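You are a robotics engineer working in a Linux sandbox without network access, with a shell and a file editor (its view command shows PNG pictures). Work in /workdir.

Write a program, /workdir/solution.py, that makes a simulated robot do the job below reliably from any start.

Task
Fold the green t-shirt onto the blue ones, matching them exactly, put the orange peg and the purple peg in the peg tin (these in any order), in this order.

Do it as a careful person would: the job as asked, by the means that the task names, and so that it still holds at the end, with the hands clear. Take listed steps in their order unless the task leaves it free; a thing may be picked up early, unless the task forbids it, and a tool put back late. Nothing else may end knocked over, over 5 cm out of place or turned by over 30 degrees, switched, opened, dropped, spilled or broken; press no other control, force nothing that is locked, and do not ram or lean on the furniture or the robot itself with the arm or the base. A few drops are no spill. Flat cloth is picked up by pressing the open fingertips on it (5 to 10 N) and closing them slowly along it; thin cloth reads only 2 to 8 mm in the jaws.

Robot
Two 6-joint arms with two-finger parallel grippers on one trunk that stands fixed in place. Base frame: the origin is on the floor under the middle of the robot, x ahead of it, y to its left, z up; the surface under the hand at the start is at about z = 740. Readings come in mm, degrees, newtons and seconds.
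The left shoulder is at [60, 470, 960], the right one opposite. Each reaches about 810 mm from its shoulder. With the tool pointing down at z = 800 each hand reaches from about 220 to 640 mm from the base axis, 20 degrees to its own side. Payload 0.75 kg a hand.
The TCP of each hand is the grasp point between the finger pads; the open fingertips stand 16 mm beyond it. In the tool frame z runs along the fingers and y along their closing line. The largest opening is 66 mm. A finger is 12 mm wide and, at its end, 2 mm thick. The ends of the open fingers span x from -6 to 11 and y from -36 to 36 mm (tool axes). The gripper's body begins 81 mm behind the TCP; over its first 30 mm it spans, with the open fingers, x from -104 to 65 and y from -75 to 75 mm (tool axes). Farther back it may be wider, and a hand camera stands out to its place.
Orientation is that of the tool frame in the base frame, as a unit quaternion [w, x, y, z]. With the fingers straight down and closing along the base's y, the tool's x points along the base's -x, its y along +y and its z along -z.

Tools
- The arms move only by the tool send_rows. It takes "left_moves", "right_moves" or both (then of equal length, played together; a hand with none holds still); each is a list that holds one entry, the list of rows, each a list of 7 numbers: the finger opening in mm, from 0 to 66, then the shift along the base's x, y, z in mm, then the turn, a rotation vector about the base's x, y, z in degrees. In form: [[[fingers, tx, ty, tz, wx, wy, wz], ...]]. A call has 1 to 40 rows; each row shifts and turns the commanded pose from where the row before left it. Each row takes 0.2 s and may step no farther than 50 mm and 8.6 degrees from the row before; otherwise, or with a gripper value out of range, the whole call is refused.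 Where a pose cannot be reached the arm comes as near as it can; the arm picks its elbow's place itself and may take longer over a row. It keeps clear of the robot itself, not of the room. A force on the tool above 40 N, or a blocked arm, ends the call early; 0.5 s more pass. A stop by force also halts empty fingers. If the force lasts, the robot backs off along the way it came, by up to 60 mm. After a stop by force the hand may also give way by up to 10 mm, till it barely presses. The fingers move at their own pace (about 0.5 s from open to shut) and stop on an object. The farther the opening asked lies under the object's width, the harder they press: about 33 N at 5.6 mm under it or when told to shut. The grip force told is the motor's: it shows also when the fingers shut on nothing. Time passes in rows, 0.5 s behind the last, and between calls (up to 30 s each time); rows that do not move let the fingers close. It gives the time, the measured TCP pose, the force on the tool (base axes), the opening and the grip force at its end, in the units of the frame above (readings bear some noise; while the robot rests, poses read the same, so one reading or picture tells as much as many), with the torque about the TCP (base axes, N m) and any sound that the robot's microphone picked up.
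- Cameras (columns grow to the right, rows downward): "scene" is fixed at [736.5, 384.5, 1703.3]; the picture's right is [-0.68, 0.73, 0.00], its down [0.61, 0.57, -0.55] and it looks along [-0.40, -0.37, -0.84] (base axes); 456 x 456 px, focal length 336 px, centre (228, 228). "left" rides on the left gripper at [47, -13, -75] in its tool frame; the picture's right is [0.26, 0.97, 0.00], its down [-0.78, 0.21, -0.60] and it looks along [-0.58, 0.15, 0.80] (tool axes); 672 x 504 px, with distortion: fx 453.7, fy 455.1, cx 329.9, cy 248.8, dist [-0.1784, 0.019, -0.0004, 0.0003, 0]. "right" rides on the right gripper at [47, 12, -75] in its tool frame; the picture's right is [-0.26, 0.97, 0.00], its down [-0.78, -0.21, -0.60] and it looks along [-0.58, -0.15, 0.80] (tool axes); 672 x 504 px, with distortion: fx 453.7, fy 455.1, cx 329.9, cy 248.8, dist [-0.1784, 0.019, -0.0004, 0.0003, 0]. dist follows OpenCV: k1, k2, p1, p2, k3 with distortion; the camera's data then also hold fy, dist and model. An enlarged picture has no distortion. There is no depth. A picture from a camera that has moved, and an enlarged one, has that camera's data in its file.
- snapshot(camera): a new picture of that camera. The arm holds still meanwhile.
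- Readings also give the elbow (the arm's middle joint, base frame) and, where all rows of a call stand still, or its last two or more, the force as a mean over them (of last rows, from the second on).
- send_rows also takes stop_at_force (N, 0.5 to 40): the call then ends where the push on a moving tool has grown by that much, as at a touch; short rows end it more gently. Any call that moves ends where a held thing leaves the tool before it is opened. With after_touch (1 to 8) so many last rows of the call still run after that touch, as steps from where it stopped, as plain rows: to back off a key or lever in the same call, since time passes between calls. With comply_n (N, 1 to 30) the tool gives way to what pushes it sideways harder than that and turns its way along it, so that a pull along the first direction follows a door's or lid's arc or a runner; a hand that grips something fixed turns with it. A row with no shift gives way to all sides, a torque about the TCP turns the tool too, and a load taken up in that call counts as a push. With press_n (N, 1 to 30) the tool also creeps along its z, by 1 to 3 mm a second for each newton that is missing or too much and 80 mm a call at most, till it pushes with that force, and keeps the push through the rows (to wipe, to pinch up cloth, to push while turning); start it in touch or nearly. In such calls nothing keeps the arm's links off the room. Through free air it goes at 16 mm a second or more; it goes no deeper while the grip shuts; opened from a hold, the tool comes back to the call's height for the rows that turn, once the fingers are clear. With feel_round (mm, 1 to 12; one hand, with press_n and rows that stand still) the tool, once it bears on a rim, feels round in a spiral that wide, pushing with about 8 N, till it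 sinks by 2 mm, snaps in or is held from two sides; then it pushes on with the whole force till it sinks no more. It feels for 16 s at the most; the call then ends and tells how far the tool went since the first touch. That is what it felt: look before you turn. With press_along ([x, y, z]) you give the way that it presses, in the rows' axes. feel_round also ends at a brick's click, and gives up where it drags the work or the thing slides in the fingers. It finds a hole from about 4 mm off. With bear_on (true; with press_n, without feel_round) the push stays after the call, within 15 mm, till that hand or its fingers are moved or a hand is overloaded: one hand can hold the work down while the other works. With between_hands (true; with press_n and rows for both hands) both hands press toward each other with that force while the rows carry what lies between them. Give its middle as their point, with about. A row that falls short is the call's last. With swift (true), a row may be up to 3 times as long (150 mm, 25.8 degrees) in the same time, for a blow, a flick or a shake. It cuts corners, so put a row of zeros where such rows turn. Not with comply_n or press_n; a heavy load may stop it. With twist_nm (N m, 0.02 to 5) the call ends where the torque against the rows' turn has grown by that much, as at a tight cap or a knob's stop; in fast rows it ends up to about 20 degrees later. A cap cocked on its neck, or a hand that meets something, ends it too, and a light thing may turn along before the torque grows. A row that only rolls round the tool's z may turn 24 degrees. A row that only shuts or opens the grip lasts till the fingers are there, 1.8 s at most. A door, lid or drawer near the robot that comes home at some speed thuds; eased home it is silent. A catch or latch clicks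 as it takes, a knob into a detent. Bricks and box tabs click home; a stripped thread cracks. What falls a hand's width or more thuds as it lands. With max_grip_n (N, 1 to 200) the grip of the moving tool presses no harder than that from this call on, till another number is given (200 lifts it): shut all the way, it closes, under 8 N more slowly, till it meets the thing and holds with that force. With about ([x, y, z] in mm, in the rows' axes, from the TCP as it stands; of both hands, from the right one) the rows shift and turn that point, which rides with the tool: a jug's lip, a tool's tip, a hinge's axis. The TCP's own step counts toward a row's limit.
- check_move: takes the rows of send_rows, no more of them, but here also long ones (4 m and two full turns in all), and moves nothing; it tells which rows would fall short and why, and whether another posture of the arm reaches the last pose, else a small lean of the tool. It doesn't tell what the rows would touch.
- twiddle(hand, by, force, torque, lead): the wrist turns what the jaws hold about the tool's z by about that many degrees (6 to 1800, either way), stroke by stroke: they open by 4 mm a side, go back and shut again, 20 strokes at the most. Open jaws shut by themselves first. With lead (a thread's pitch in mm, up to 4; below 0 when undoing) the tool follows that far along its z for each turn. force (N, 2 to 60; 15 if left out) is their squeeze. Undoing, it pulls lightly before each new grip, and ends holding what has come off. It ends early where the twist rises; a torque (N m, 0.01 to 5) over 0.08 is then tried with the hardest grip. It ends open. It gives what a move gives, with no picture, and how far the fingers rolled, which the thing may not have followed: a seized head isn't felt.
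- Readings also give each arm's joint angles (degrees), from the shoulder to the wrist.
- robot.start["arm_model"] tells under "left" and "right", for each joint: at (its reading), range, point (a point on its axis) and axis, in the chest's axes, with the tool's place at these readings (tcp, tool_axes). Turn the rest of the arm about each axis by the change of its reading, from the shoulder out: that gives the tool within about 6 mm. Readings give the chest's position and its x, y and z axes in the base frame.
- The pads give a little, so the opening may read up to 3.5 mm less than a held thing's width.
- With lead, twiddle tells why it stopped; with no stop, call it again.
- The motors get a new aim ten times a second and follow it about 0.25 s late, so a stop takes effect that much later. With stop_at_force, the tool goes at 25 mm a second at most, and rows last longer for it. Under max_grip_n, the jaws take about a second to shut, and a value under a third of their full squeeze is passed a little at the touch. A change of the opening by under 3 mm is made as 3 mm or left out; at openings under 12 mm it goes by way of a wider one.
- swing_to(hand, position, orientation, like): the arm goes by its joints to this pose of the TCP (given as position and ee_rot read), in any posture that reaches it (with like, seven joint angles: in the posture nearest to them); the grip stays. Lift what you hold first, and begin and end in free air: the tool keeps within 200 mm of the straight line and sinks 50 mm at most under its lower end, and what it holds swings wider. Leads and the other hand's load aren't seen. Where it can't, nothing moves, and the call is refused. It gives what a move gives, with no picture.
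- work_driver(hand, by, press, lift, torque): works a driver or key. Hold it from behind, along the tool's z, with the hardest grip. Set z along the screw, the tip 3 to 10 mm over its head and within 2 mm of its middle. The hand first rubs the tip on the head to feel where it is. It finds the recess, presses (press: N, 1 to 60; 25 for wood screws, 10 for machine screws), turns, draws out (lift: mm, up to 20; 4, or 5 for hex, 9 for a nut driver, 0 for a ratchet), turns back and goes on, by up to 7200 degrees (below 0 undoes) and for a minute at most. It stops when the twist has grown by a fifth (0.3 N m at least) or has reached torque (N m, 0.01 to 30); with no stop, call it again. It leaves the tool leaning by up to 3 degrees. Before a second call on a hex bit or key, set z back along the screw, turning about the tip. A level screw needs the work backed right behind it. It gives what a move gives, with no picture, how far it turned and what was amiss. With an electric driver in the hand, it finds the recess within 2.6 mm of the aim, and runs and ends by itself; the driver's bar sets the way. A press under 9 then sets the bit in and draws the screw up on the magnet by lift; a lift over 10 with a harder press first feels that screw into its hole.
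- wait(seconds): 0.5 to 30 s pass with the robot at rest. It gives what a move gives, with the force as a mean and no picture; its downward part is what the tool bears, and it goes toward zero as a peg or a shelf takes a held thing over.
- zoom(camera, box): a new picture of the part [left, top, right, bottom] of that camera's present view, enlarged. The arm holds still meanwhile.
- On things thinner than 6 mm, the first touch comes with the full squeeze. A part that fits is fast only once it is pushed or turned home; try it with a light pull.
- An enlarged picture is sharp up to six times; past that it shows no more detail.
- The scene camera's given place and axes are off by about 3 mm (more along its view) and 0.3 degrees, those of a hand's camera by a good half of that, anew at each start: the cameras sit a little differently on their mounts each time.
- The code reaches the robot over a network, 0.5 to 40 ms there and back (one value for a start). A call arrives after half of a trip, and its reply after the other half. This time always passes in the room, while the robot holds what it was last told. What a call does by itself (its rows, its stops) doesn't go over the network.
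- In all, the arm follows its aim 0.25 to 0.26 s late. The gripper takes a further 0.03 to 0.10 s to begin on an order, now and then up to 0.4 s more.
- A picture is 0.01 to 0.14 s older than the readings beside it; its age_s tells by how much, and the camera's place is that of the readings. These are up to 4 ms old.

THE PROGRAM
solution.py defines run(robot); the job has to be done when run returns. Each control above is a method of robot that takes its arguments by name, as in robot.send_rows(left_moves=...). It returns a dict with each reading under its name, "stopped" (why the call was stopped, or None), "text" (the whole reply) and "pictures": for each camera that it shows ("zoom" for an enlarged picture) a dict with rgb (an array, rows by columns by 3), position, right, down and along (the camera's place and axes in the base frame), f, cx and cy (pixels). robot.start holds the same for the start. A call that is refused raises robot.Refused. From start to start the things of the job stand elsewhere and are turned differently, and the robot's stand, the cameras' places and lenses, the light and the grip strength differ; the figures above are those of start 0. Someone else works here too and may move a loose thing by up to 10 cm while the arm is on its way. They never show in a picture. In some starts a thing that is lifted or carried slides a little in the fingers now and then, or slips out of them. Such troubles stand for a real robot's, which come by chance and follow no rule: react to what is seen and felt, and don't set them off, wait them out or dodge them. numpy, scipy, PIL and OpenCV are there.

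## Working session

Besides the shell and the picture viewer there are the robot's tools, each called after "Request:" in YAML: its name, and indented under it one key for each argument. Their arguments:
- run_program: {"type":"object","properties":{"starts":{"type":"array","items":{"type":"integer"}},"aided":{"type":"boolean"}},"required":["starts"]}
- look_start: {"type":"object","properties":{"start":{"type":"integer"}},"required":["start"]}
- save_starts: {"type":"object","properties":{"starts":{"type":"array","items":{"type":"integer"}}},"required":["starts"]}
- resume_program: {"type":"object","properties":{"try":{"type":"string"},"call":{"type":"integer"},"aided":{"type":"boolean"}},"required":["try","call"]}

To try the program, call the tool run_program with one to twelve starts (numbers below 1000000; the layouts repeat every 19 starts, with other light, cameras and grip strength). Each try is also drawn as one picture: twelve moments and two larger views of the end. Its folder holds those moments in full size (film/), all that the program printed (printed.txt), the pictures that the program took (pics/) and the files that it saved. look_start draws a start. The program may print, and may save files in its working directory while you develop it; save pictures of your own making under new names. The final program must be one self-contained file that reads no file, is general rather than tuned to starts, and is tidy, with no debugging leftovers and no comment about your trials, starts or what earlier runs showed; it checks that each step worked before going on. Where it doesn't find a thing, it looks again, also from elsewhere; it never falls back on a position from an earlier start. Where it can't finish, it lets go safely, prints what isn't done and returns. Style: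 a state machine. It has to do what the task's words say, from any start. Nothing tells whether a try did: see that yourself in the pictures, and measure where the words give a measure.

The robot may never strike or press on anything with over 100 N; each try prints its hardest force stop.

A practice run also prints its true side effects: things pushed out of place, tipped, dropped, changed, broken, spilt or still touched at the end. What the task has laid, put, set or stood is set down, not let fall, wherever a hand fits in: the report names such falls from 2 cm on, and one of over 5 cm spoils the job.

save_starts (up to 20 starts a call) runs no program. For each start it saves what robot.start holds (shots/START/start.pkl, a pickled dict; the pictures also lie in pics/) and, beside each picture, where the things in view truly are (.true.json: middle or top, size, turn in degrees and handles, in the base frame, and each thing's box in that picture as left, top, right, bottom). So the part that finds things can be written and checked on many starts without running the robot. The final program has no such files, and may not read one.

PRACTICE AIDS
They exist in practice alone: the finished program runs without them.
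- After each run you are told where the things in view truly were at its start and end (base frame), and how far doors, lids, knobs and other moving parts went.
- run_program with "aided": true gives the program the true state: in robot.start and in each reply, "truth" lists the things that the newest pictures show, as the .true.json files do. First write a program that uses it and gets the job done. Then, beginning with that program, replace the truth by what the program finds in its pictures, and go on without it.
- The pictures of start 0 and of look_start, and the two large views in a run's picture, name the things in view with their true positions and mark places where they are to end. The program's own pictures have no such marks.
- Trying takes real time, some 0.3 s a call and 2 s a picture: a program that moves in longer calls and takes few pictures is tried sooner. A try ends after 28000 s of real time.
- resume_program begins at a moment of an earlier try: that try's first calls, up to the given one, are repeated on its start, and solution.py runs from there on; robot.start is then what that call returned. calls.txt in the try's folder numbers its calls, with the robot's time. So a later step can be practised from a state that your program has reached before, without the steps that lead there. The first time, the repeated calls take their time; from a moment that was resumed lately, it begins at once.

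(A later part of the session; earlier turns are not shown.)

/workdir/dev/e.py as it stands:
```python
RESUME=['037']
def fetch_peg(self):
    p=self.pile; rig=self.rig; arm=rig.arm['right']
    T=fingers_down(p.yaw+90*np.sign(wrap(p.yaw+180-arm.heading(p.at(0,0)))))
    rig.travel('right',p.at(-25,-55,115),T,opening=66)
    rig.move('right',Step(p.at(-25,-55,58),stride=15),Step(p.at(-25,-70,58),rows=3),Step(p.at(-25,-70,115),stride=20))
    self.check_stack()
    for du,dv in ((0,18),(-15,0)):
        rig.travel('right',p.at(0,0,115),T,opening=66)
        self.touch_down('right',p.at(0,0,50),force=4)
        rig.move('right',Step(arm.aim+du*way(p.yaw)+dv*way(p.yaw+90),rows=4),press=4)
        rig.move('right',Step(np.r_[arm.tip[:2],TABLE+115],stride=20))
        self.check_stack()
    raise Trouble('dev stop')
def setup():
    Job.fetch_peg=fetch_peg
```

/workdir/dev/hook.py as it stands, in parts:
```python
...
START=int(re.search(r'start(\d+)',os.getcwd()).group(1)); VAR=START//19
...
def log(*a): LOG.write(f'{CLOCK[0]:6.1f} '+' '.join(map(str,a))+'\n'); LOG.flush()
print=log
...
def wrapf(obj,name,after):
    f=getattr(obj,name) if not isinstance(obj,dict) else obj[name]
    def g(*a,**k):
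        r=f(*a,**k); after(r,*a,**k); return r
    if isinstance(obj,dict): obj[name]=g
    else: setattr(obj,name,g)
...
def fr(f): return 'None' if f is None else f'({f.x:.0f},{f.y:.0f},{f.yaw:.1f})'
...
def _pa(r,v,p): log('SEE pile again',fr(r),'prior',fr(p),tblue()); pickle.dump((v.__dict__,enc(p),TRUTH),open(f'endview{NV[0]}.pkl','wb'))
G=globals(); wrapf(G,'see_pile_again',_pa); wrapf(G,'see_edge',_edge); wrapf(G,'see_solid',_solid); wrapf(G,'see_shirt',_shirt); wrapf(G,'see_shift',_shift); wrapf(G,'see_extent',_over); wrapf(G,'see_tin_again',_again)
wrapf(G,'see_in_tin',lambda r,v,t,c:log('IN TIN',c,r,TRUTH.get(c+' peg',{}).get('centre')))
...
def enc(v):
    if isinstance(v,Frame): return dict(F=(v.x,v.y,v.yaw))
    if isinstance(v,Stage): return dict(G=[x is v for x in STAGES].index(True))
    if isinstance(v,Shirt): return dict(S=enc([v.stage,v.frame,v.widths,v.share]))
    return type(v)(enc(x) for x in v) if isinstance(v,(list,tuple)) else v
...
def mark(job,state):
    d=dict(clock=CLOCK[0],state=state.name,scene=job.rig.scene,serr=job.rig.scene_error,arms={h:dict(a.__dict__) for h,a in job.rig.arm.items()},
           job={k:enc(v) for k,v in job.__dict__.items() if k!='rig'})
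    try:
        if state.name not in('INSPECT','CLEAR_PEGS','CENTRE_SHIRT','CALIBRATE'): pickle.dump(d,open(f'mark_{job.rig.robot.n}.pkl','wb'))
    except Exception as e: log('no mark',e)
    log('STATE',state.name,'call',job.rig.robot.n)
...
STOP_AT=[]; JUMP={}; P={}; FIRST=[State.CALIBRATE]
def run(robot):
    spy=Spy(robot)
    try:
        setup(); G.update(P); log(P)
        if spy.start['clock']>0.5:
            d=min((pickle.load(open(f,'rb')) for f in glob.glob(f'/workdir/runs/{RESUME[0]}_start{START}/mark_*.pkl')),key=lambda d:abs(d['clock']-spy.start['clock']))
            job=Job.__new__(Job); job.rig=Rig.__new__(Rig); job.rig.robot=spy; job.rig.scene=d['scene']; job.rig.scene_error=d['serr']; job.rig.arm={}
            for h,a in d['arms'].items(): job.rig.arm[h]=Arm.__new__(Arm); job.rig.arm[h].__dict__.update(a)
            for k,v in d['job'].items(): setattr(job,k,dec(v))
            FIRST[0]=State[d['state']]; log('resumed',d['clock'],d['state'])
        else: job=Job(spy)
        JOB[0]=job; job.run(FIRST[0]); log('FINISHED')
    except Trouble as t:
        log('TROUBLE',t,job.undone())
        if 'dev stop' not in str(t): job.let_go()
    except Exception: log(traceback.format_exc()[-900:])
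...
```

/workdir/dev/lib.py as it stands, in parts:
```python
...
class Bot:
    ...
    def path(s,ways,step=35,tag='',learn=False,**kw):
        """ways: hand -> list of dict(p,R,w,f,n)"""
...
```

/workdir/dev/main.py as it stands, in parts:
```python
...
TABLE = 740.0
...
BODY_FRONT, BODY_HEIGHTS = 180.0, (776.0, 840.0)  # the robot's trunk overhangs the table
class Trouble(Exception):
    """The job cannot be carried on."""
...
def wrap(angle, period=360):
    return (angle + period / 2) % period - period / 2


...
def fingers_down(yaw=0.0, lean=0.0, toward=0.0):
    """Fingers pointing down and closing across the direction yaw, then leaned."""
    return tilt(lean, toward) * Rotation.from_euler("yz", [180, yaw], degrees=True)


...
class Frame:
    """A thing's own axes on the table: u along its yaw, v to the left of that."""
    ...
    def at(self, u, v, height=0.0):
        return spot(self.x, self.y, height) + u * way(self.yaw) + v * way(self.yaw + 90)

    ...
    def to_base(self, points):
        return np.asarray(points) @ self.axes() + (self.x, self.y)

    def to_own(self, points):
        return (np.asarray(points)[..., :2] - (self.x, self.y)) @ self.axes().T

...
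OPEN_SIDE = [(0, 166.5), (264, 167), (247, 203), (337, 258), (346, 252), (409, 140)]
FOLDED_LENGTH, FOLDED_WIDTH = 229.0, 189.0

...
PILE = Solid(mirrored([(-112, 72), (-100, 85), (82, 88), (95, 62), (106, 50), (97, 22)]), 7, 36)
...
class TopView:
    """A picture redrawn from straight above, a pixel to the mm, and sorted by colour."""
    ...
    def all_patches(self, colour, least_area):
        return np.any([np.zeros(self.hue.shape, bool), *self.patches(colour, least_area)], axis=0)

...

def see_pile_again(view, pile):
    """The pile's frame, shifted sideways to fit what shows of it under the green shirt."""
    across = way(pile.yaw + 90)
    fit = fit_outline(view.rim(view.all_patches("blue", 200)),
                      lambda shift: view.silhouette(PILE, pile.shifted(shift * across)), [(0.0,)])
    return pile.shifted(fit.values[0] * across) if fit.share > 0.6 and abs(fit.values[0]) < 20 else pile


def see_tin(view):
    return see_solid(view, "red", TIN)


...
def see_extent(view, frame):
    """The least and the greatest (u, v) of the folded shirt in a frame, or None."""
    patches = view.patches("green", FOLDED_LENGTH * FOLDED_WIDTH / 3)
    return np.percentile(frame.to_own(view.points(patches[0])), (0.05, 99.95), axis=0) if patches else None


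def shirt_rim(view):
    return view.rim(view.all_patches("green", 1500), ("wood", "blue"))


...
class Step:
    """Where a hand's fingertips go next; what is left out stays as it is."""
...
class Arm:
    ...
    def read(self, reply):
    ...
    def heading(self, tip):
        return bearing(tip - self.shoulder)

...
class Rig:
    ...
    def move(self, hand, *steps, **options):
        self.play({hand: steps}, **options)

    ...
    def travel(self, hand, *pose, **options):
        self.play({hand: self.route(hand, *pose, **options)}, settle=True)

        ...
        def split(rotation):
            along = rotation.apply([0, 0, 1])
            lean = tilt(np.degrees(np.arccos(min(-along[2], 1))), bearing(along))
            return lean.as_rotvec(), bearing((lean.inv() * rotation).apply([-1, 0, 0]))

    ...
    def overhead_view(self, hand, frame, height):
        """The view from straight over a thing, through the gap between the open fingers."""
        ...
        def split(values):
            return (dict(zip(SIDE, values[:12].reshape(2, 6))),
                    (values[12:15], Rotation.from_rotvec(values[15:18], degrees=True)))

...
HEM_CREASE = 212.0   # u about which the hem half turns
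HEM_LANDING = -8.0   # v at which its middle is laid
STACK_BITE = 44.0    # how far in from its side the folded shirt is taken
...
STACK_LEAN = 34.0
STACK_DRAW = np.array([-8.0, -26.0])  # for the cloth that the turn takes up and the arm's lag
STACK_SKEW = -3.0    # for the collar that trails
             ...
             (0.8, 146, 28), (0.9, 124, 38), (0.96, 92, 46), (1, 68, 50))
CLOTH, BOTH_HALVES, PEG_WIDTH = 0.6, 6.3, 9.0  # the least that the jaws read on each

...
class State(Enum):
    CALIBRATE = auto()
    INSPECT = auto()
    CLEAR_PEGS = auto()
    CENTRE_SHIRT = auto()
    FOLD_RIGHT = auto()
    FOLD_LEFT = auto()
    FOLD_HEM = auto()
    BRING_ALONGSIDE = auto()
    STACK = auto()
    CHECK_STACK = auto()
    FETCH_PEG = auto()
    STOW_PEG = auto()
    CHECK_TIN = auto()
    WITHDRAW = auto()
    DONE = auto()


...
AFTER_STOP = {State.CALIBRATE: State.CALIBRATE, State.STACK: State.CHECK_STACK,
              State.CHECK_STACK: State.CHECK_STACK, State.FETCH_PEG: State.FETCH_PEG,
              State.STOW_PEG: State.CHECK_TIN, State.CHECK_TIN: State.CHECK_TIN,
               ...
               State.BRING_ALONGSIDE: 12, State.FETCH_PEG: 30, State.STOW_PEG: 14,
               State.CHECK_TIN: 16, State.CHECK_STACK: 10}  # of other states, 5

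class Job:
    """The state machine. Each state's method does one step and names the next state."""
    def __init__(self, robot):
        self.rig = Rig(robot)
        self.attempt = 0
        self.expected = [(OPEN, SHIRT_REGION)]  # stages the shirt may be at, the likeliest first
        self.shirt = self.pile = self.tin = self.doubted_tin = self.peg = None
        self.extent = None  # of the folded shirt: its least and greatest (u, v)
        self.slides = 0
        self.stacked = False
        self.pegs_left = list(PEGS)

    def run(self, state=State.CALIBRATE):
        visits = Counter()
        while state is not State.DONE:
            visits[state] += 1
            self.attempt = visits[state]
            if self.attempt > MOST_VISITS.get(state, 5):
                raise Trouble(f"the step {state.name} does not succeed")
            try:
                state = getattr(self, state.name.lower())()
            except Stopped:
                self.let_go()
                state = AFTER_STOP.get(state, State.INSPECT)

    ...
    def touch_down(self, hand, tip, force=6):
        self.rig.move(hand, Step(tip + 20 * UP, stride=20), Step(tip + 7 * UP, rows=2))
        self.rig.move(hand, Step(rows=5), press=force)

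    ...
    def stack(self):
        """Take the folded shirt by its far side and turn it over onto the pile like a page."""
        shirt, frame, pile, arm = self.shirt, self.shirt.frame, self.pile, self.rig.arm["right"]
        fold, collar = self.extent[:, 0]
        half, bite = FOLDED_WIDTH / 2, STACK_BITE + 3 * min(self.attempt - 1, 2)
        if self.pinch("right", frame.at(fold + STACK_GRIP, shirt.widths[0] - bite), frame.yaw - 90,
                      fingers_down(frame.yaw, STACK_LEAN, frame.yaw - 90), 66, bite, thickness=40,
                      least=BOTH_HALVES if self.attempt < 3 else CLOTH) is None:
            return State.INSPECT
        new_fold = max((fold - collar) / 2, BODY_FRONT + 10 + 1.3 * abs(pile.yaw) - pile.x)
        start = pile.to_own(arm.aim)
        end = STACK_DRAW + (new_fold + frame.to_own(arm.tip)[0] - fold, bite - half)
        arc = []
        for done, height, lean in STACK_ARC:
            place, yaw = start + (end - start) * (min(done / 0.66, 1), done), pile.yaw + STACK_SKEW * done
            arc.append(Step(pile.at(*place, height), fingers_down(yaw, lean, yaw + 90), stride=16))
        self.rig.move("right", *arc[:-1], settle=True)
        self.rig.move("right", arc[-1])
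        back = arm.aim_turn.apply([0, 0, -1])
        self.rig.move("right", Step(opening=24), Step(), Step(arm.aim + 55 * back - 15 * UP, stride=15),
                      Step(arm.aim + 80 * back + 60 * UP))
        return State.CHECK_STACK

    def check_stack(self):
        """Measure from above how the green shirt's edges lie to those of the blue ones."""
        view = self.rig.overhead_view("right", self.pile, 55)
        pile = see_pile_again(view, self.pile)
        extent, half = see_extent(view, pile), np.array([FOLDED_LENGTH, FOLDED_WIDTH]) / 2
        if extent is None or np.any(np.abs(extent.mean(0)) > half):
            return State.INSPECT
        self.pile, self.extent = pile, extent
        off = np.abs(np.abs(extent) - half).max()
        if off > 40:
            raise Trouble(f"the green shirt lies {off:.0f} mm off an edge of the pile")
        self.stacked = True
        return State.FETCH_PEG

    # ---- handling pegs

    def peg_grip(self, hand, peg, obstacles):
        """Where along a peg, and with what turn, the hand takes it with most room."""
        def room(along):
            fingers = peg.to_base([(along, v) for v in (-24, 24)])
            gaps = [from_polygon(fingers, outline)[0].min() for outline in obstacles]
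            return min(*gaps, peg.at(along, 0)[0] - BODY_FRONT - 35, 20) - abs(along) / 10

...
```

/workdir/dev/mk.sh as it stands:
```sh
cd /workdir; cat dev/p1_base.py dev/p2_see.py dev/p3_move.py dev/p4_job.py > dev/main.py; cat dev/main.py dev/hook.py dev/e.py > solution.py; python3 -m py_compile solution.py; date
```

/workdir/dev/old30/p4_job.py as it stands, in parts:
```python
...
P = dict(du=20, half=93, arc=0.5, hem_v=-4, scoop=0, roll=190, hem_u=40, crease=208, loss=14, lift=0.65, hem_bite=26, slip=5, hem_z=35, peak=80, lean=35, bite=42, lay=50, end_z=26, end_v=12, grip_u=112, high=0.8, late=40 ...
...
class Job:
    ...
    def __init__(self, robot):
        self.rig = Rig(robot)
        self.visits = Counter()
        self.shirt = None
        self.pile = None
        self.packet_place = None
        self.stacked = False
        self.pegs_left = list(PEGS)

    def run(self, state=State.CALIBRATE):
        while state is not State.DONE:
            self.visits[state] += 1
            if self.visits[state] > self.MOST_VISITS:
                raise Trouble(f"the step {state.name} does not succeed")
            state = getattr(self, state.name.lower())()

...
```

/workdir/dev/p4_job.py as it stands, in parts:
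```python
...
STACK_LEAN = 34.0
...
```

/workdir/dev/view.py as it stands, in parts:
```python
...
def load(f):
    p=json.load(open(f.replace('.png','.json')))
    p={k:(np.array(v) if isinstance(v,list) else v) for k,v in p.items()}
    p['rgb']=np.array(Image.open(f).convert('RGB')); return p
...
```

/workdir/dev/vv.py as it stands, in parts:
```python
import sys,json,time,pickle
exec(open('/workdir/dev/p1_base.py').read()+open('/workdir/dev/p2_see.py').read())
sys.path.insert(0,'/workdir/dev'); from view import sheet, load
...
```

View /workdir/pics/v.png

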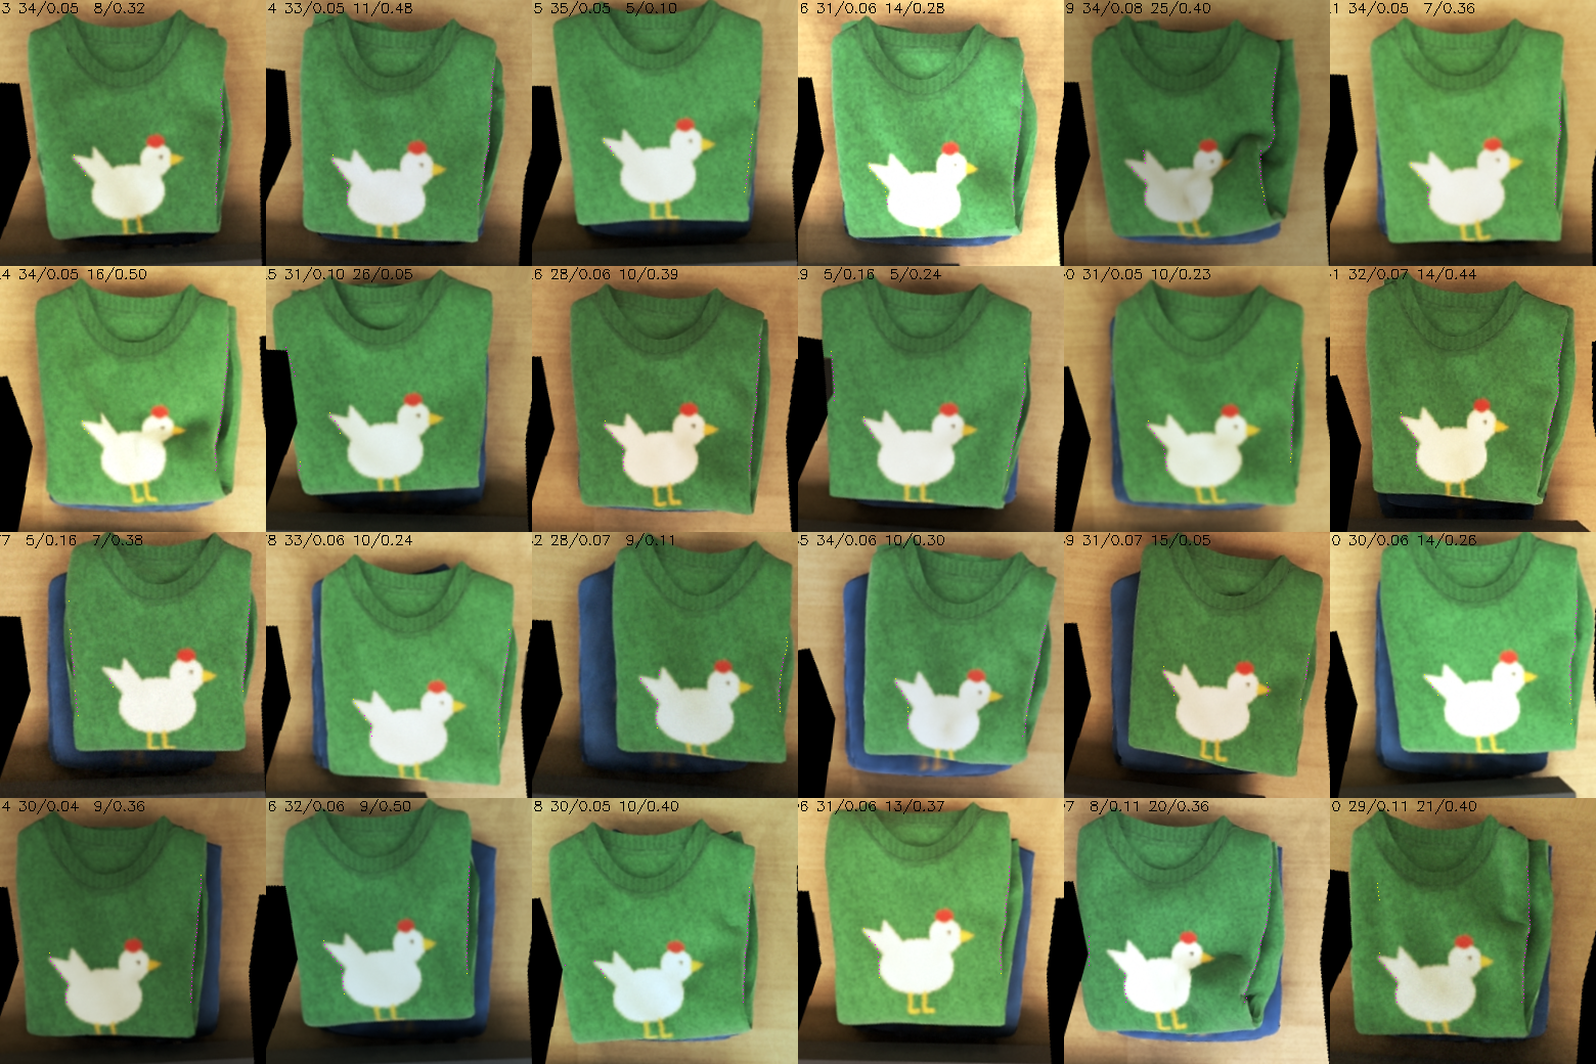

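```bash
cd /workdir; python3 - <<'E'
import re,glob,numpy as np
R=[]
for d in sorted(glob.glob('runs/037_*')):
    L=open(d+'/log.txt').read()
    x=re.findall(r'SEE extent \[(.*?)\] size \[(.*?)\]',L)[-1]; w=float(x[1].split()[1])
    hw=float(re.findall(r'SEE packet \(.*?\) \[(.*?)\]',L)[-1])
    e=[float(t) for t in re.findall(r'SEE end \[(.*?)\]',L)[0].split()]
    m=re.search(r'SEE end.*true c \[(.*?)\].*blue \[(.*?)\]',L); c,b=[np.array(eval(m.group(i))) for i in (1,2)]
    R.append((w,hw,e[1],e[3],(e[1]+e[3])/2,(c-b)[1]))
R=np.array(R); print(R); print(np.round(np.corrcoef(R.T),2)[:2]); print(np.polyfit(R[:,0],R[:,4],1),np.polyfit(R[:,0],R[:,5],1),R.mean(0))
E
python3 - <<'E'
s=open('/workdir/dev/p2_see.py').read()
a=s.index('def see_pile_again'); b=s.index('def see_tin(view)')
s=s[:a]+'''def see_pile_again(view, pile):
    """The pile's frame, shifted as far as blue shows beyond where the pile was thought to end."""
    points = view.points(view.all_patches("blue", 200))
    points = view.eye[:2] + (points - view.eye[:2]) * (view.eye[2] - TABLE - PILE.high) / (view.eye[2] - view.z)
    own = np.r_[pile.to_own(points), [FOLDED / 2, -FOLDED / 2]]
    return Frame(*pile.at(*own.min(0) + own.max(0))[:2], pile.yaw)


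'''+s[b:]
s=s.replace('''def shirt_rim(view):''','''def see_lower_half(view, pile):
    """How far the folded shirt's lower half shows at its right side, by the upper half's shadow."""
    u, v = np.mgrid[-70:65, -150:0]
    pixels = np.float32(pile.to_base(np.dstack([u, v])) - view.corner)[..., ::-1].copy()
    inside = cv2.remap(np.uint8(view.all_patches("green", 1500)), pixels, None, cv2.INTER_NEAREST)
    light = cv2.remap(cv2.GaussianBlur(np.log(view.rgb[..., 1] + 8.0), (0, 0), 0.8), pixels, None,
                      cv2.INTER_LINEAR)
    edge = np.polyval(np.polyfit(u[:, 0], inside.argmax(1), 2), u[:, 0])
    inward = np.clip(edge.astype(int)[:, None] + np.arange(3, 42), 0, light.shape[1] - 1)
    light = np.take_along_axis(light, inward, 1)
    rise = cv2.blur(light[:, 4:] - light[:, :-4], (1, 15))
    return np.median(np.where(rise.max(1) > 0.15, rise.argmax(1) + 5, 0))


def shirt_rim(view):''')
s=s.replace('''FOLDED_LENGTH, FOLDED_WIDTH = 229.0, 189.0''','''FOLDED_LENGTH, FOLDED_WIDTH = FOLDED = np.array([229.0, 189.0])''')
open('/workdir/dev/p2_see.py','w').write(s)

s=open('/workdir/dev/p4_job.py').read()
a=s.index('    def check_stack'); b=s.index('    # ---- handling pegs')
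s=s[:a]+'''    def fold_on_pile(self):
        """The u at which the fold is to lie: the shirt centred, unless it would touch the trunk."""
        return max(-np.ptp(self.extent[:, 0]) / 2, BODY_FRONT + 10 + 1.3 * abs(self.pile.yaw) - self.pile.x)

    def offset_on_pile(self):
        return np.array([self.extent[0, 0] - self.fold_on_pile(), self.extent[:, 1].mean()])

    def check_stack(self):
        """Measure from above how the green shirt lies on the blue ones."""
        view = self.rig.overhead_view("right", self.pile, 55)
        pile = see_pile_again(view, self.pile)
        extent = see_extent(view, pile)
        if extent is None or np.any(np.abs(extent.mean(0)) > FOLDED / 2):
            return State.INSPECT
        self.pile, self.extent, self.showing = pile, extent, see_lower_half(view, pile)
        strokes, nudges = self.visits[State.SMOOTH_STACK], self.visits[State.NUDGE_STACK]
        if strokes == 0 or (self.showing > 9 and strokes < 4):
            return State.SMOOTH_STACK
        if np.any(np.abs(self.offset_on_pile()) > (14, 7)) and nudges < 3:
            return State.NUDGE_STACK
        off = np.abs(np.abs(extent) - FOLDED / 2).max()
        if off > 40:
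            raise Trouble(f"the green shirt lies {off:.0f} mm off an edge of the pile")
        self.stacked = True
        return State.FETCH_PEG

    def over_stack(self, u, v):
        """Bring the open fingertips over a point of the pile, one behind the other along it."""
        tip = self.pile.at(u, v, 115)
        side = np.sign(wrap(self.pile.yaw + 180 - self.rig.arm["right"].heading(self.pile.at(0, 0))))
        self.rig.travel("right", tip, fingers_down(self.pile.yaw + 90 * side), opening=66)

    def smooth_stack(self):
        """Stroke the upper half lightly toward the side that was held, till it covers the lower."""
        start = self.extent[0, 1] + self.showing + 45
        end = start - np.clip(self.showing + 6, 12, 30)
        self.over_stack(-20, start)
        self.rig.move("right", Step(self.pile.at(-20, start, STROKE_HEIGHT), stride=15), settle=True)
        self.rig.move("right", Step(self.pile.at(-20, end, STROKE_HEIGHT), stride=6),
                      Step(self.pile.at(-20, end, 115), stride=20))
        return State.CHECK_STACK

    def nudge_stack(self):
        """Slide the whole green shirt on the pile, pressing on its leading part."""
        offset, arm = self.offset_on_pile(), self.rig.arm["right"]
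        ahead = -offset / np.linalg.norm(offset)
        start = self.extent.mean(0) + (20, 40) * ahead
        self.over_stack(*start)
        self.touch_down("right", self.pile.at(*start, 50), force=4)
        pull = self.pile.at(*(7 * ahead - offset)) - self.pile.at(0, 0)
        self.rig.move("right", Step(arm.aim + pull, stride=6), press=4)
        self.rig.move("right", Step(np.r_[arm.tip[:2], TABLE + 115], stride=20))
        return State.CHECK_STACK

'''+s[b:]
s=s.replace('''        new_fold = max((fold - collar) / 2, BODY_FRONT + 10 + 1.3 * abs(pile.yaw) - pile.x)
''','')
s=s.replace("(new_fold + frame","(self.fold_on_pile() + frame")
s=s.replace('''        fold, collar = self.extent[:, 0]
        half, bite = FOLDED_WIDTH / 2, STACK_BITE''','''        fold, half = self.extent[0, 0], np.ptp(self.extent[:, 1]) / 2
        bite = STACK_BITE''')
s=s.replace("STACK_DRAW = np.array([-8.0, -26.0])","STACK_DRAW = np.array([-8.0, -29.0])")
s=s.replace("    CHECK_STACK = auto()\n","    CHECK_STACK = auto()\n    SMOOTH_STACK = auto()\n    NUDGE_STACK = auto()\n")
s=s.replace("State.CHECK_STACK: State.CHECK_STACK, State.FETCH_PEG","State.CHECK_STACK: State.CHECK_STACK, State.SMOOTH_STACK: State.CHECK_STACK,\n              State.NUDGE_STACK: State.CHECK_STACK, State.FETCH_PEG")
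s=s.replace("State.CHECK_STACK: 10}","State.CHECK_STACK: 16}")
s=s.replace("CLOTH, BOTH_HALVES,","STROKE_HEIGHT = 59.0  # at which the fingertips only brush the upper half of the stacked shirt\nCLOTH, BOTH_HALVES,")
s=s.replace("HEM_LANDING = -8.0","HEM_LANDING = -6.0")
s=s.replace("""        self.slides = 0
""","""        self.showing = 0.0  # how far its lower half shows past the upper
        self.slides = 0
""")
s=s.replace("""        self.attempt = 0
""","""        self.visits = Counter()
        self.attempt = 0
""")
s=s.replace("""        visits = Counter()
        while""","        while").replace("            visits[state] += 1\n            self.attempt = visits[state]","            self.visits[state] += 1\n            self.attempt = self.visits[state]")
open('/workdir/dev/p4_job.py','w').write(s)
s=open('/workdir/dev/hook.py').read()
s=s.replace("G=globals();","G=globals(); wrapf(G,'see_lower_half',lambda r,v,p:log('SEE showing',r));")
s=s.replace("job={k:enc(v) for k,v in job.__dict__.items() if k!='rig'})","job={k:enc(v) for k,v in job.__dict__.items() if k not in('rig','visits')})")
s=s.replace("FIRST[0]=State[d['state']];","job.visits=Counter(); FIRST[0]=State[d['state']];")
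open('/workdir/dev/hook.py','w').write(s)
open('/workdir/dev/e.py','w').write('''RESUME=['037']
def setup():
    STOP_AT.append('FETCH_PEG')
''')
E
sh dev/mk.sh; cat > dev/peek.py <<'E'
import sys,glob,pickle,re; sys.path.insert(0,'/workdir/dev')
from main import *
for run in sys.argv[1:]:
  for f in sorted(glob.glob(f'/workdir/runs/{run}_*/endview*.pkl')):
    d,p,T=pickle.load(open(f,'rb')); v=TopView.__new__(TopView); v.__dict__.update(d); fr=Frame(*p['F']); b=T['folded blue t-shirt']['centre']
    q=see_pile_again(v,fr); print(f.split('/')[3][-3:],see_lower_half(v,fr),np.round([fr.x-b[0],fr.y-b[1],q.x-b[0],q.y-b[1]]),end=' | ')
E
python3 dev/peek.py 037 034 039 041
```

```text
[[ 190.    95.   -96.   101.     2.5    3. ]
 [ 183.    93.  -103.    96.    -3.5    2. ]
 [ 186.    94.   -91.   111.    10.    11. ]
 [ 180.    93.  -110.    90.   -10.     0. ]
 [ 175.    94.  -102.   101.    -0.5    3. ]
 [ 174.    90.  -102.    89.    -6.5   -8. ]
 [ 186.    95.  -116.    84.   -16.    -3. ]
 [ 197.   103.   -89.   124.    17.5   15. ]
 [ 178.    90.  -102.    91.    -5.5   -5. ]
 [ 189.    95.   -98.   106.     4.     9. ]
 [ 179.    96.  -110.    78.   -16.   -13. ]
 [ 184.    94.  -109.    93.    -8.    -2. ]]
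[[1.   0.78 0.49 0.68 0.62 0.72]
 [0.78 1.   0.37 0.59 0.52 0.56]]
[   0.92882502 -173.02865596] [   0.86627219 -157.8887574 ] [ 183.41666667   94.33333333 -102.33333333   97.           -2.66666667
    1.        ]
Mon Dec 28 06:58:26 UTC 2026
513 7.0 [3. 4. 3. 4.] | 514 12.0 [-5.  2. -5.  2.] | 515 0.0 [-8.  9. -8.  9.] | 516 14.0 [-2.  1. -2.  1.] | 519 26.0 [-0.  2. -0.  2.] | 521 7.0 [8. 4. 8. 4.] | 524 17.0 [4. 8. 4. 8.] | 525 0.0 [-2.  4. -2.  4.] | 526 11.0 [4. 6. 4. 6.] | 529 5.0 [-7.  1. -7.  1.] | 530 10.0 [-1. -2. -1. -2.] | 531 14.0 [-5.  2. -5.  2.] | 477 7.0 [-5.  3. -5.  3.] | 477 0.0 [-4. -3. -4. -3.] | 477 0.0 [-4. -2. -4. -2.] | 477 0.0 [-4. -2. -4. -0.] | 478 8.0 [1. 2. 1. 2.] | 478 7.0 [ 3. -4.  3. -3.] | 478 8.0 [ 4. -4.  4. -4.] | 482 0.0 [2. 2. 2. 2.] | 482 0.0 [ 3. -5.  3. -4.] | 482 0.0 [ 4. -5.  4. -3.] | 482 0.0 [ 4. -3.  4. -2.] | 485 10.0 [8. 6. 8. 6.] | 485 6.0 [10.  0.  9.  4.] | 485 5.0 [11.  1.  8.  6.] | 485 6.0 [12.  2.  8.  6.] | 489 0.0 [5. 5. 5. 5.] | 489 0.0 [6. 1. 6. 1.] | 489 0.0 [6. 1. 6. 1.] | 489 0.0 [7. 1. 7. 1.] | 490 15.0 [-13.   5. -13.   5.] | 490 6.0 [-12.  -3. -12.  -3.] | 490 0.0 [-11.  -3. -11.  -3.] | 494 10.0 [3. 4. 3. 4.] | 494 10.0 [3. 2. 3. 2.] | 494 10.0 [3. 3. 3. 3.] | 494 10.0 [3. 3. 3. 3.] | 496 9.0 [-10.  10. -10.   6.] | 496 9.0 [-9.  5. -9.  5.] | 496 9.0 [-9.  4. -9.  3.] | 496 8.0 [-9.  1. -9.  1.] | 498 9.0 [6. 3. 6. 3.] | 498 9.0 [6. 3. 6. 3.] | 498 9.0 [6. 3. 6. 3.] | 498 10.0 [6. 3. 6. 3.] | 506 13.0 [-4. 13. -4.  3.] | 506 13.0 [-4.  4. -3.  1.] | 506 13.0 [-3.  3. -3.  3.] | 506 13.0 [-3.  1. -3.  1.] | 507 20.0 [2. 6. 2. 6.] | 507 20.0 [2. 5. 2. 5.] | 507 19.0 [2. 6. 2. 6.] | 507 19.0 [2. 6. 2. 6.] | 510 22.0 [-8.  2. -8.  2.] | 510 22.0 [-6. -0. -6. -0.] | 510 22.0 [-7.  0. -7.  0.] | 510 21.0 [-7.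  1. -7.  1.] | 524 17.0 [4. 8. 4. 8.] | 524 0.0 [ 4. 13.  4. 13.] | 524 17.0 [4. 8. 4. 8.] | 524 14.0 [ 4. 12.  4. 12.] | 524 19.0 [ 4. 12.  4. 12.] | 524 19.0 [ 4. 19.  4. 19.] | 
```

Request:
resume_program:
  try: "037_start524"
  call: 122
  aided: true

```text
start 524: the program ran to its end; ended at 294 s after 38 calls; force stops 0; side effects: none; picture: runs/042_start524/film.png
truly, at the start (base frame, mm): green t-shirt middle [463.0, -70.0, 742.0], its own corners (two of the hem, then the upper outer ends) [[231.0, -237.0, 742.0], [232.0, 96.0, 742.0], [578.0, 182.0, 743.0], [578.0, -323.0, 743.0]], the middle of its top edge [666.0, -70.0, 742.0], 100% lying open; orange peg middle [402.0, 181.0, 748.0], turned -123.0 degrees; wash tin top [607.0, -446.0, 744.0], turned -70.0 degrees; purple peg middle [568.0, 286.0, 748.0], turned 64.0 degrees; folded blue t-shirt middle [346.0, -487.0, 771.0], turned -89.0 degrees; folded blue t-shirt middle [344.0, -484.0, 750.0], turned -91.0 degrees; peg tin middle [607.0, -446.0, 762.0], turned -70.0 degrees
truly, at the end (base frame, mm): green t-shirt middle [341.0, -489.0, 794.0], its own corners (two of the hem, then the upper outer ends) [[437.0, -418.0, 790.0], [428.0, -551.0, 787.0], [371.0, -422.0, 793.0], [362.0, -518.0, 790.0]], the middle of its top edge [448.0, -485.0, 790.0], 27% lying open; orange peg middle [388.0, 270.0, 748.0], turned -124.0 degrees; wash tin top [607.0, -446.0, 744.0], turned -70.0 degrees; purple peg middle [573.0, 391.0, 748.0], turned 63.0 degrees; folded blue t-shirt middle [346.0, -487.0, 771.0], turned -89.0 degrees; folded blue t-shirt middle [344.0, -484.0, 750.0], turned -91.0 degrees
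```

```bash
cd /workdir; sed -n '/CHECK_STACK/,$p' runs/042_start524/log.txt | cut -c1-200 | grep -v "again\|overhead"; python3 dev/seq.py 042 - 320x5 end:0 end:1 end:2 end:3 end:4
```

```text
 230.9 STATE CHECK_STACK call 9
 236.9 SEE end [-103. -107.  114.   91.] size [217. 198.] frame (350,-479,2.4) | true c [342, -491] hem [437, -421, 789] [427, -553, 786] neck [449, -489, 790] top 837 blue [346, -487] -89
 236.9 SEE showing 16.0
 236.9 STATE SMOOTH_STACK call 11
 240.8   travel<over_stack r tip=[ 337. -527.  846.] e=[ 5. -1. -9.] Fz=1 w=66.1 
 242.1   smooth_stack<run r tip=[ 338. -529.  797.] e=[ 6. -4. -2.] Fz=3 w=66.1 
 244.0   smooth_stack<run r tip=[ 337. -549.  862.] e=[ 3. -2.  7.] Fz=-3 w=66.1 
 244.0 STATE CHECK_STACK call 14
 247.8 SEE end [-103. -108.  113.   89.] size [217. 197.] frame (350,-479,2.4) | true c [342, -493] hem [437, -421, 789] [427, -553, 786] neck [449, -491, 789] top 821 blue [346, -487] -89
 247.8 SEE showing 14.0
 247.8 STATE SMOOTH_STACK call 16
 251.7   travel<over_stack r tip=[ 338. -530.  850.] e=[ 6. -2. -5.] Fz=2 w=66.1 
 253.0   smooth_stack<run r tip=[ 338. -530.  797.] e=[ 6. -2. -2.] Fz=2 w=66.1 
 255.0   smooth_stack<run r tip=[ 336. -549.  862.] e=[ 3. -0.  7.] Fz=-4 w=66.1 
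 255.0 STATE CHECK_STACK call 19
 258.7 SEE end [-104. -109.  113.   89.] size [217. 197.] frame (350,-479,2.4) | true c [342, -493] hem [437, -421, 789] [427, -553, 786] neck [449, -492, 789] top 820 blue [346, -487] -89
 258.7 SEE showing 13.0
 258.7 STATE SMOOTH_STACK call 21
 262.6   travel<over_stack r tip=[ 330. -529.  855.] e=[-3.  1.  0.] Fz=2 w=66.1 
 263.9   smooth_stack<run r tip=[ 336. -531.  798.] e=[ 4. -1. -1.] Fz=2 w=66.1 
 265.9   smooth_stack<run r tip=[ 336. -550.  863.] e=[ 2. -1.  8.] Fz=-2 w=66.1 
 265.9 STATE CHECK_STACK call 24
 269.6 SEE end [-104. -109.  112.   88.] size [216. 196.] frame (350,-479,2.4) | true c [342, -493] hem [437, -421, 789] [427, -553, 786] neck [449, -492, 789] top 820 blue [346, -487] -88
 269.6 SEE showing 13.0
 269.6 STATE SMOOTH_STACK call 26
 273.5   travel<over_stack r tip=[ 329. -529.  855.] e=[-4.  1. -0.] Fz=2 w=66.1 
 274.9   smooth_stack<run r tip=[ 335. -532.  798.] e=[ 3. -1. -1.] Fz=2 w=66.1 
 276.8   smooth_stack<run r tip=[ 336. -550.  864.] e=[ 3. -0.  9.] Fz=-4 w=66.1 
 276.8 STATE CHECK_STACK call 29
 280.6 SEE end [-105. -109.  112.   86.] size [217. 195.] frame (350,-479,2.4) | true c [342, -494] hem [437, -421, 789] [427, -553, 786] neck [449, -494, 790] top 820 blue [346, -487] -88
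 280.6 SEE showing 11.0
 280.6 STATE NUDGE_STACK call 31
 284.4   travel<over_stack r tip=[ 342. -452.  854.] e=[-5.  0. -1.] Fz=2 w=66.1 
 286.0   touch_down<nudge_stack r tip=[ 352. -451.  798.] e=[5. 1. 1.] Fz=3 w=66.1 
 287.5   touch_down<nudge_stack r tip=[ 352. -451.  792.] e=[6. 1. 0.] Fz=6 w=66.1 press 
 288.9   nudge_stack<run r tip=[ 349. -437.  791.] e=[ 9. -2.  0.] Fz=5 w=65.8 press 
 290.2   nudge_stack<run r tip=[ 357. -437.  859.] e=[ 7. -0.  4.] Fz=-3 w=66.1 
 290.2 STATE CHECK_STACK call 36
 294.0 SEE end [-104. -105.  111.   93.] size [215. 197.] frame (350,-479,2.4) | true c [341, -489] hem [437, -418, 790] [428, -551, 787] neck [448, -485, 790] top 821 blue [346, -487] -89
 294.0 SEE showing 15.0
 294.0 TROUBLE dev stop ['putting the orange peg in the tin', 'putting the purple peg in the tin']
```

View /workdir/pics/v.png

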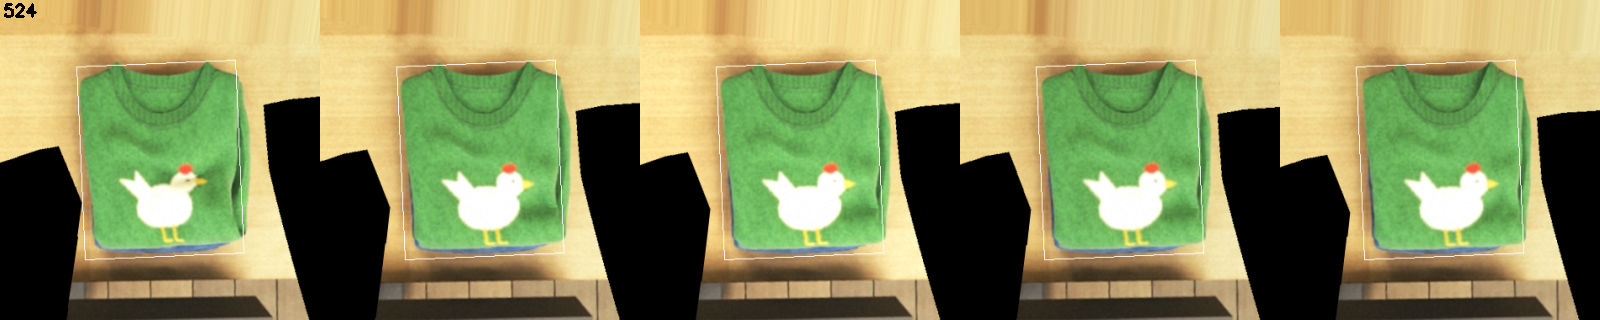

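```bash
cd /workdir; cat > dev/e.py <<'E'
RESUME=['037']
def stroke(self,u,start,end,h):
    self.over_stack(u, start)
    self.rig.move("right", Step(self.pile.at(u, start, h), stride=15), settle=True)
    self.rig.move("right", Step(self.pile.at(u, end, h), stride=8))
    self.rig.move("right", Step(self.pile.at(u, end, 115), stride=20))
    self.check_stack()
def smooth_stack(self):
    e=self.extent[0,1]
    stroke(self,-20,e+60,e+18,60)
    stroke(self,-20,e+60,e+5,60)
    stroke(self,0,-10,-35,60)
    raise Trouble('dev stop')
def setup():
    Job.smooth_stack=smooth_stack
E
sh dev/mk.sh
```

```text
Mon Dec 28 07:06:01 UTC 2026
```

Request:
resume_program:
  try: "037_start524"
  call: 122
  aided: true

```text
start 524: the program ran to its end; ended at 273 s after 29 calls; force stops 0; side effects: none; picture: runs/043_start524/film.png
truly, at the start (base frame, mm): green t-shirt middle [463.0, -70.0, 742.0], its own corners (two of the hem, then the upper outer ends) [[231.0, -237.0, 742.0], [232.0, 96.0, 742.0], [578.0, 182.0, 743.0], [578.0, -323.0, 743.0]], the middle of its top edge [666.0, -70.0, 742.0], 100% lying open; orange peg middle [402.0, 181.0, 748.0], turned -123.0 degrees; wash tin top [607.0, -446.0, 744.0], turned -70.0 degrees; purple peg middle [568.0, 286.0, 748.0], turned 64.0 degrees; folded blue t-shirt middle [346.0, -487.0, 771.0], turned -89.0 degrees; folded blue t-shirt middle [344.0, -484.0, 750.0], turned -91.0 degrees; peg tin middle [607.0, -446.0, 762.0], turned -70.0 degrees
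truly, at the end (base frame, mm): green t-shirt middle [342.0, -495.0, 794.0], its own corners (two of the hem, then the upper outer ends) [[438.0, -422.0, 788.0], [427.0, -554.0, 787.0], [372.0, -428.0, 795.0], [364.0, -524.0, 790.0]], the middle of its top edge [450.0, -496.0, 789.0], 27% lying open; orange peg middle [388.0, 270.0, 748.0], turned -124.0 degrees; wash tin top [607.0, -446.0, 744.0], turned -70.0 degrees; purple peg middle [573.0, 391.0, 748.0], turned 63.0 degrees; folded blue t-shirt middle [346.0, -487.0, 771.0], turned -88.0 degrees; folded blue t-shirt middle [344.0, -484.0, 750.0], turned -91.0 degrees
```

```bash
cd /workdir; sed -n '/CHECK_STACK/,$p' runs/043_start524/log.txt | cut -c1-200 | grep -v "again\|overhead\|over_stack\|STATE"; python3 dev/seq.py 043 - 400x4 end:0 end:1 end:2 end:3
```

```text
 237.2 SEE end [-103. -111.  114.   91.] size [218. 202.] frame (350,-479,2.4) | true c [342, -491] hem [438, -422, 789] [427, -553, 786] neck [450, -489, 790] top 839 blue [346, -487] -89
 237.2 SEE showing 17.0
 242.5   stroke<smooth_stack r tip=[ 338. -534.  799.] e=[ 6. -3. -1.] Fz=2 w=66.1 
 244.2   stroke<smooth_stack r tip=[ 341. -575.  802.] e=[ 7. -3.  2.] Fz=1 w=66.1 
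 245.4   stroke<smooth_stack r tip=[ 339. -575.  862.] e=[ 4. -2.  7.] Fz=-4 w=66.1 
 249.1 SEE end [-107. -111.  113.   86.] size [220. 197.] frame (350,-479,2.4) | true c [342, -495] hem [438, -422, 788] [427, -553, 787] neck [450, -496, 789] top 820 blue [346, -487] -89
 249.1 SEE showing 11.0
 254.4   stroke<smooth_stack r tip=[ 337. -532.  799.] e=[ 5. -2. -1.] Fz=2 w=66.1 
 256.3   stroke<smooth_stack r tip=[ 342. -587.  802.] e=[ 7. -2.  2.] Fz=1 w=66.1 
 257.4   stroke<smooth_stack r tip=[ 339. -586.  863.] e=[ 4. -1.  8.] Fz=-2 w=66.1 
 261.2 SEE end [-108. -111.  112.   85.] size [220. 196.] frame (350,-479,2.4) | true c [342, -495] hem [438, -422, 788] [428, -554, 787] neck [450, -496, 789] top 819 blue [346, -487] -88
 261.2 SEE showing 9.0
 266.4   stroke<smooth_stack r tip=[ 359. -491.  800.] e=[ 8. -2.  0.] Fz=2 w=66.1 
 267.8   stroke<smooth_stack r tip=[ 361. -515.  803.] e=[ 9. -1.  3.] Fz=-0 w=66.1 
 268.9   stroke<smooth_stack r tip=[ 356. -515.  864.] e=[ 4. -1.  9.] Fz=-3 w=66.1 
 272.6 SEE end [-108. -111.  113.   85.] size [221. 196.] frame (350,-479,2.4) | true c [342, -495] hem [438, -422, 788] [427, -554, 787] neck [450, -496, 789] top 819 blue [346, -487] -88
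 272.6 SEE showing 10.0
 272.6 TROUBLE dev stop ['folding the green t-shirt neatly onto the blue ones', 'putting the orange peg in the tin', 'putting the purple peg in the tin']
```

View /workdir/pics/v.png

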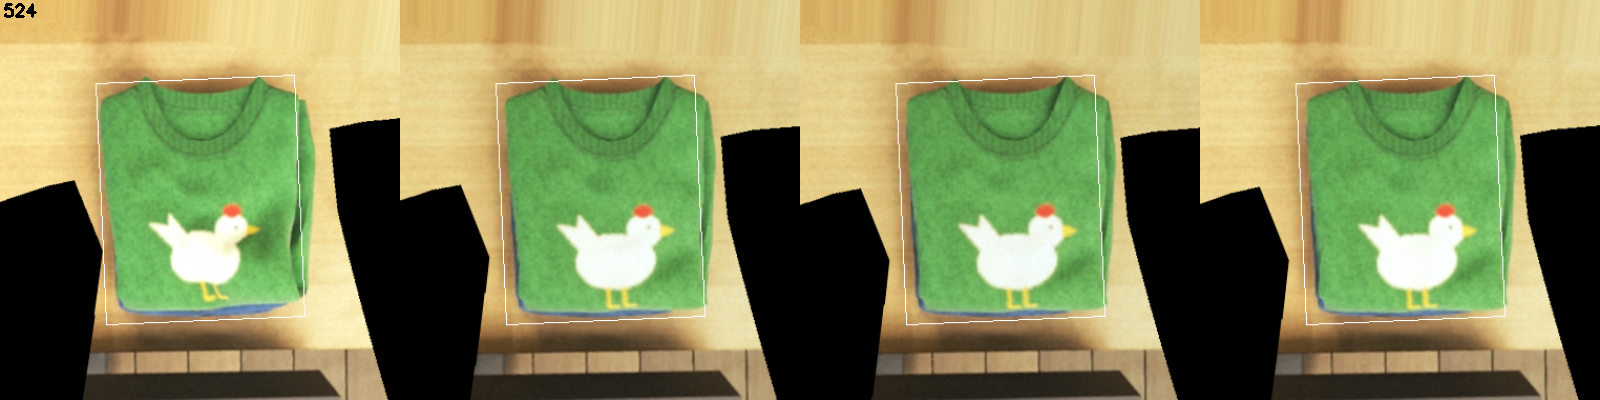

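```bash
cd /workdir; python3 - <<'E'
s=open('/workdir/dev/p4_job.py').read()
s=s.replace("if strokes == 0 or (self.showing > 9 and strokes < 4):","if self.showing > (10 if strokes else 5) and strokes < 4:")
a=s.index('        start = self.extent[0, 1] + self.showing + 45'); b=s.index('    def nudge_stack')
s=s[:a]+'''        height, length = STROKES[self.attempt - 1]
        end = self.extent[0, 1] + 18
        self.over_stack(-20, end + length)
        self.rig.move("right", Step(self.pile.at(-20, end + length, height), stride=15), settle=True)
        self.rig.move("right", Step(self.pile.at(-20, end, height), stride=8),
                      Step(self.pile.at(-20, end, 115), stride=20))
        return State.CHECK_STACK

'''+s[b:]
s=s.replace("strokes < 4:","strokes < len(STROKES):")
s=s.replace("STROKE_HEIGHT = 59.0  # at which the fingertips only brush the upper half of the stacked shirt\n","STROKES = ((60, 42), (57, 35), (54, 28), (52, 24))  # over the stack: height of the fingertips, length\n")
s=s.replace("HEM_LANDING = -6.0","HEM_LANDING = -7.0").replace("[-8.0, -29.0]","[-8.0, -27.0]")
s=s.replace("> (14, 7))","> (14, 8))")
open('/workdir/dev/p4_job.py','w').write(s)
open('/workdir/dev/e.py','w').write('''def setup():
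    STOP_AT.append('FETCH_PEG')
    k=[532,533,534,537,538,540,542,544,545,547,549,550].index(START)%3
    P.update(STACK_BITE=(44,52,50)[k],STACK_LEAN=(34,34,28)[k])
''')
E
sh dev/mk.sh
```

```text
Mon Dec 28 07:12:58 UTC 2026
```

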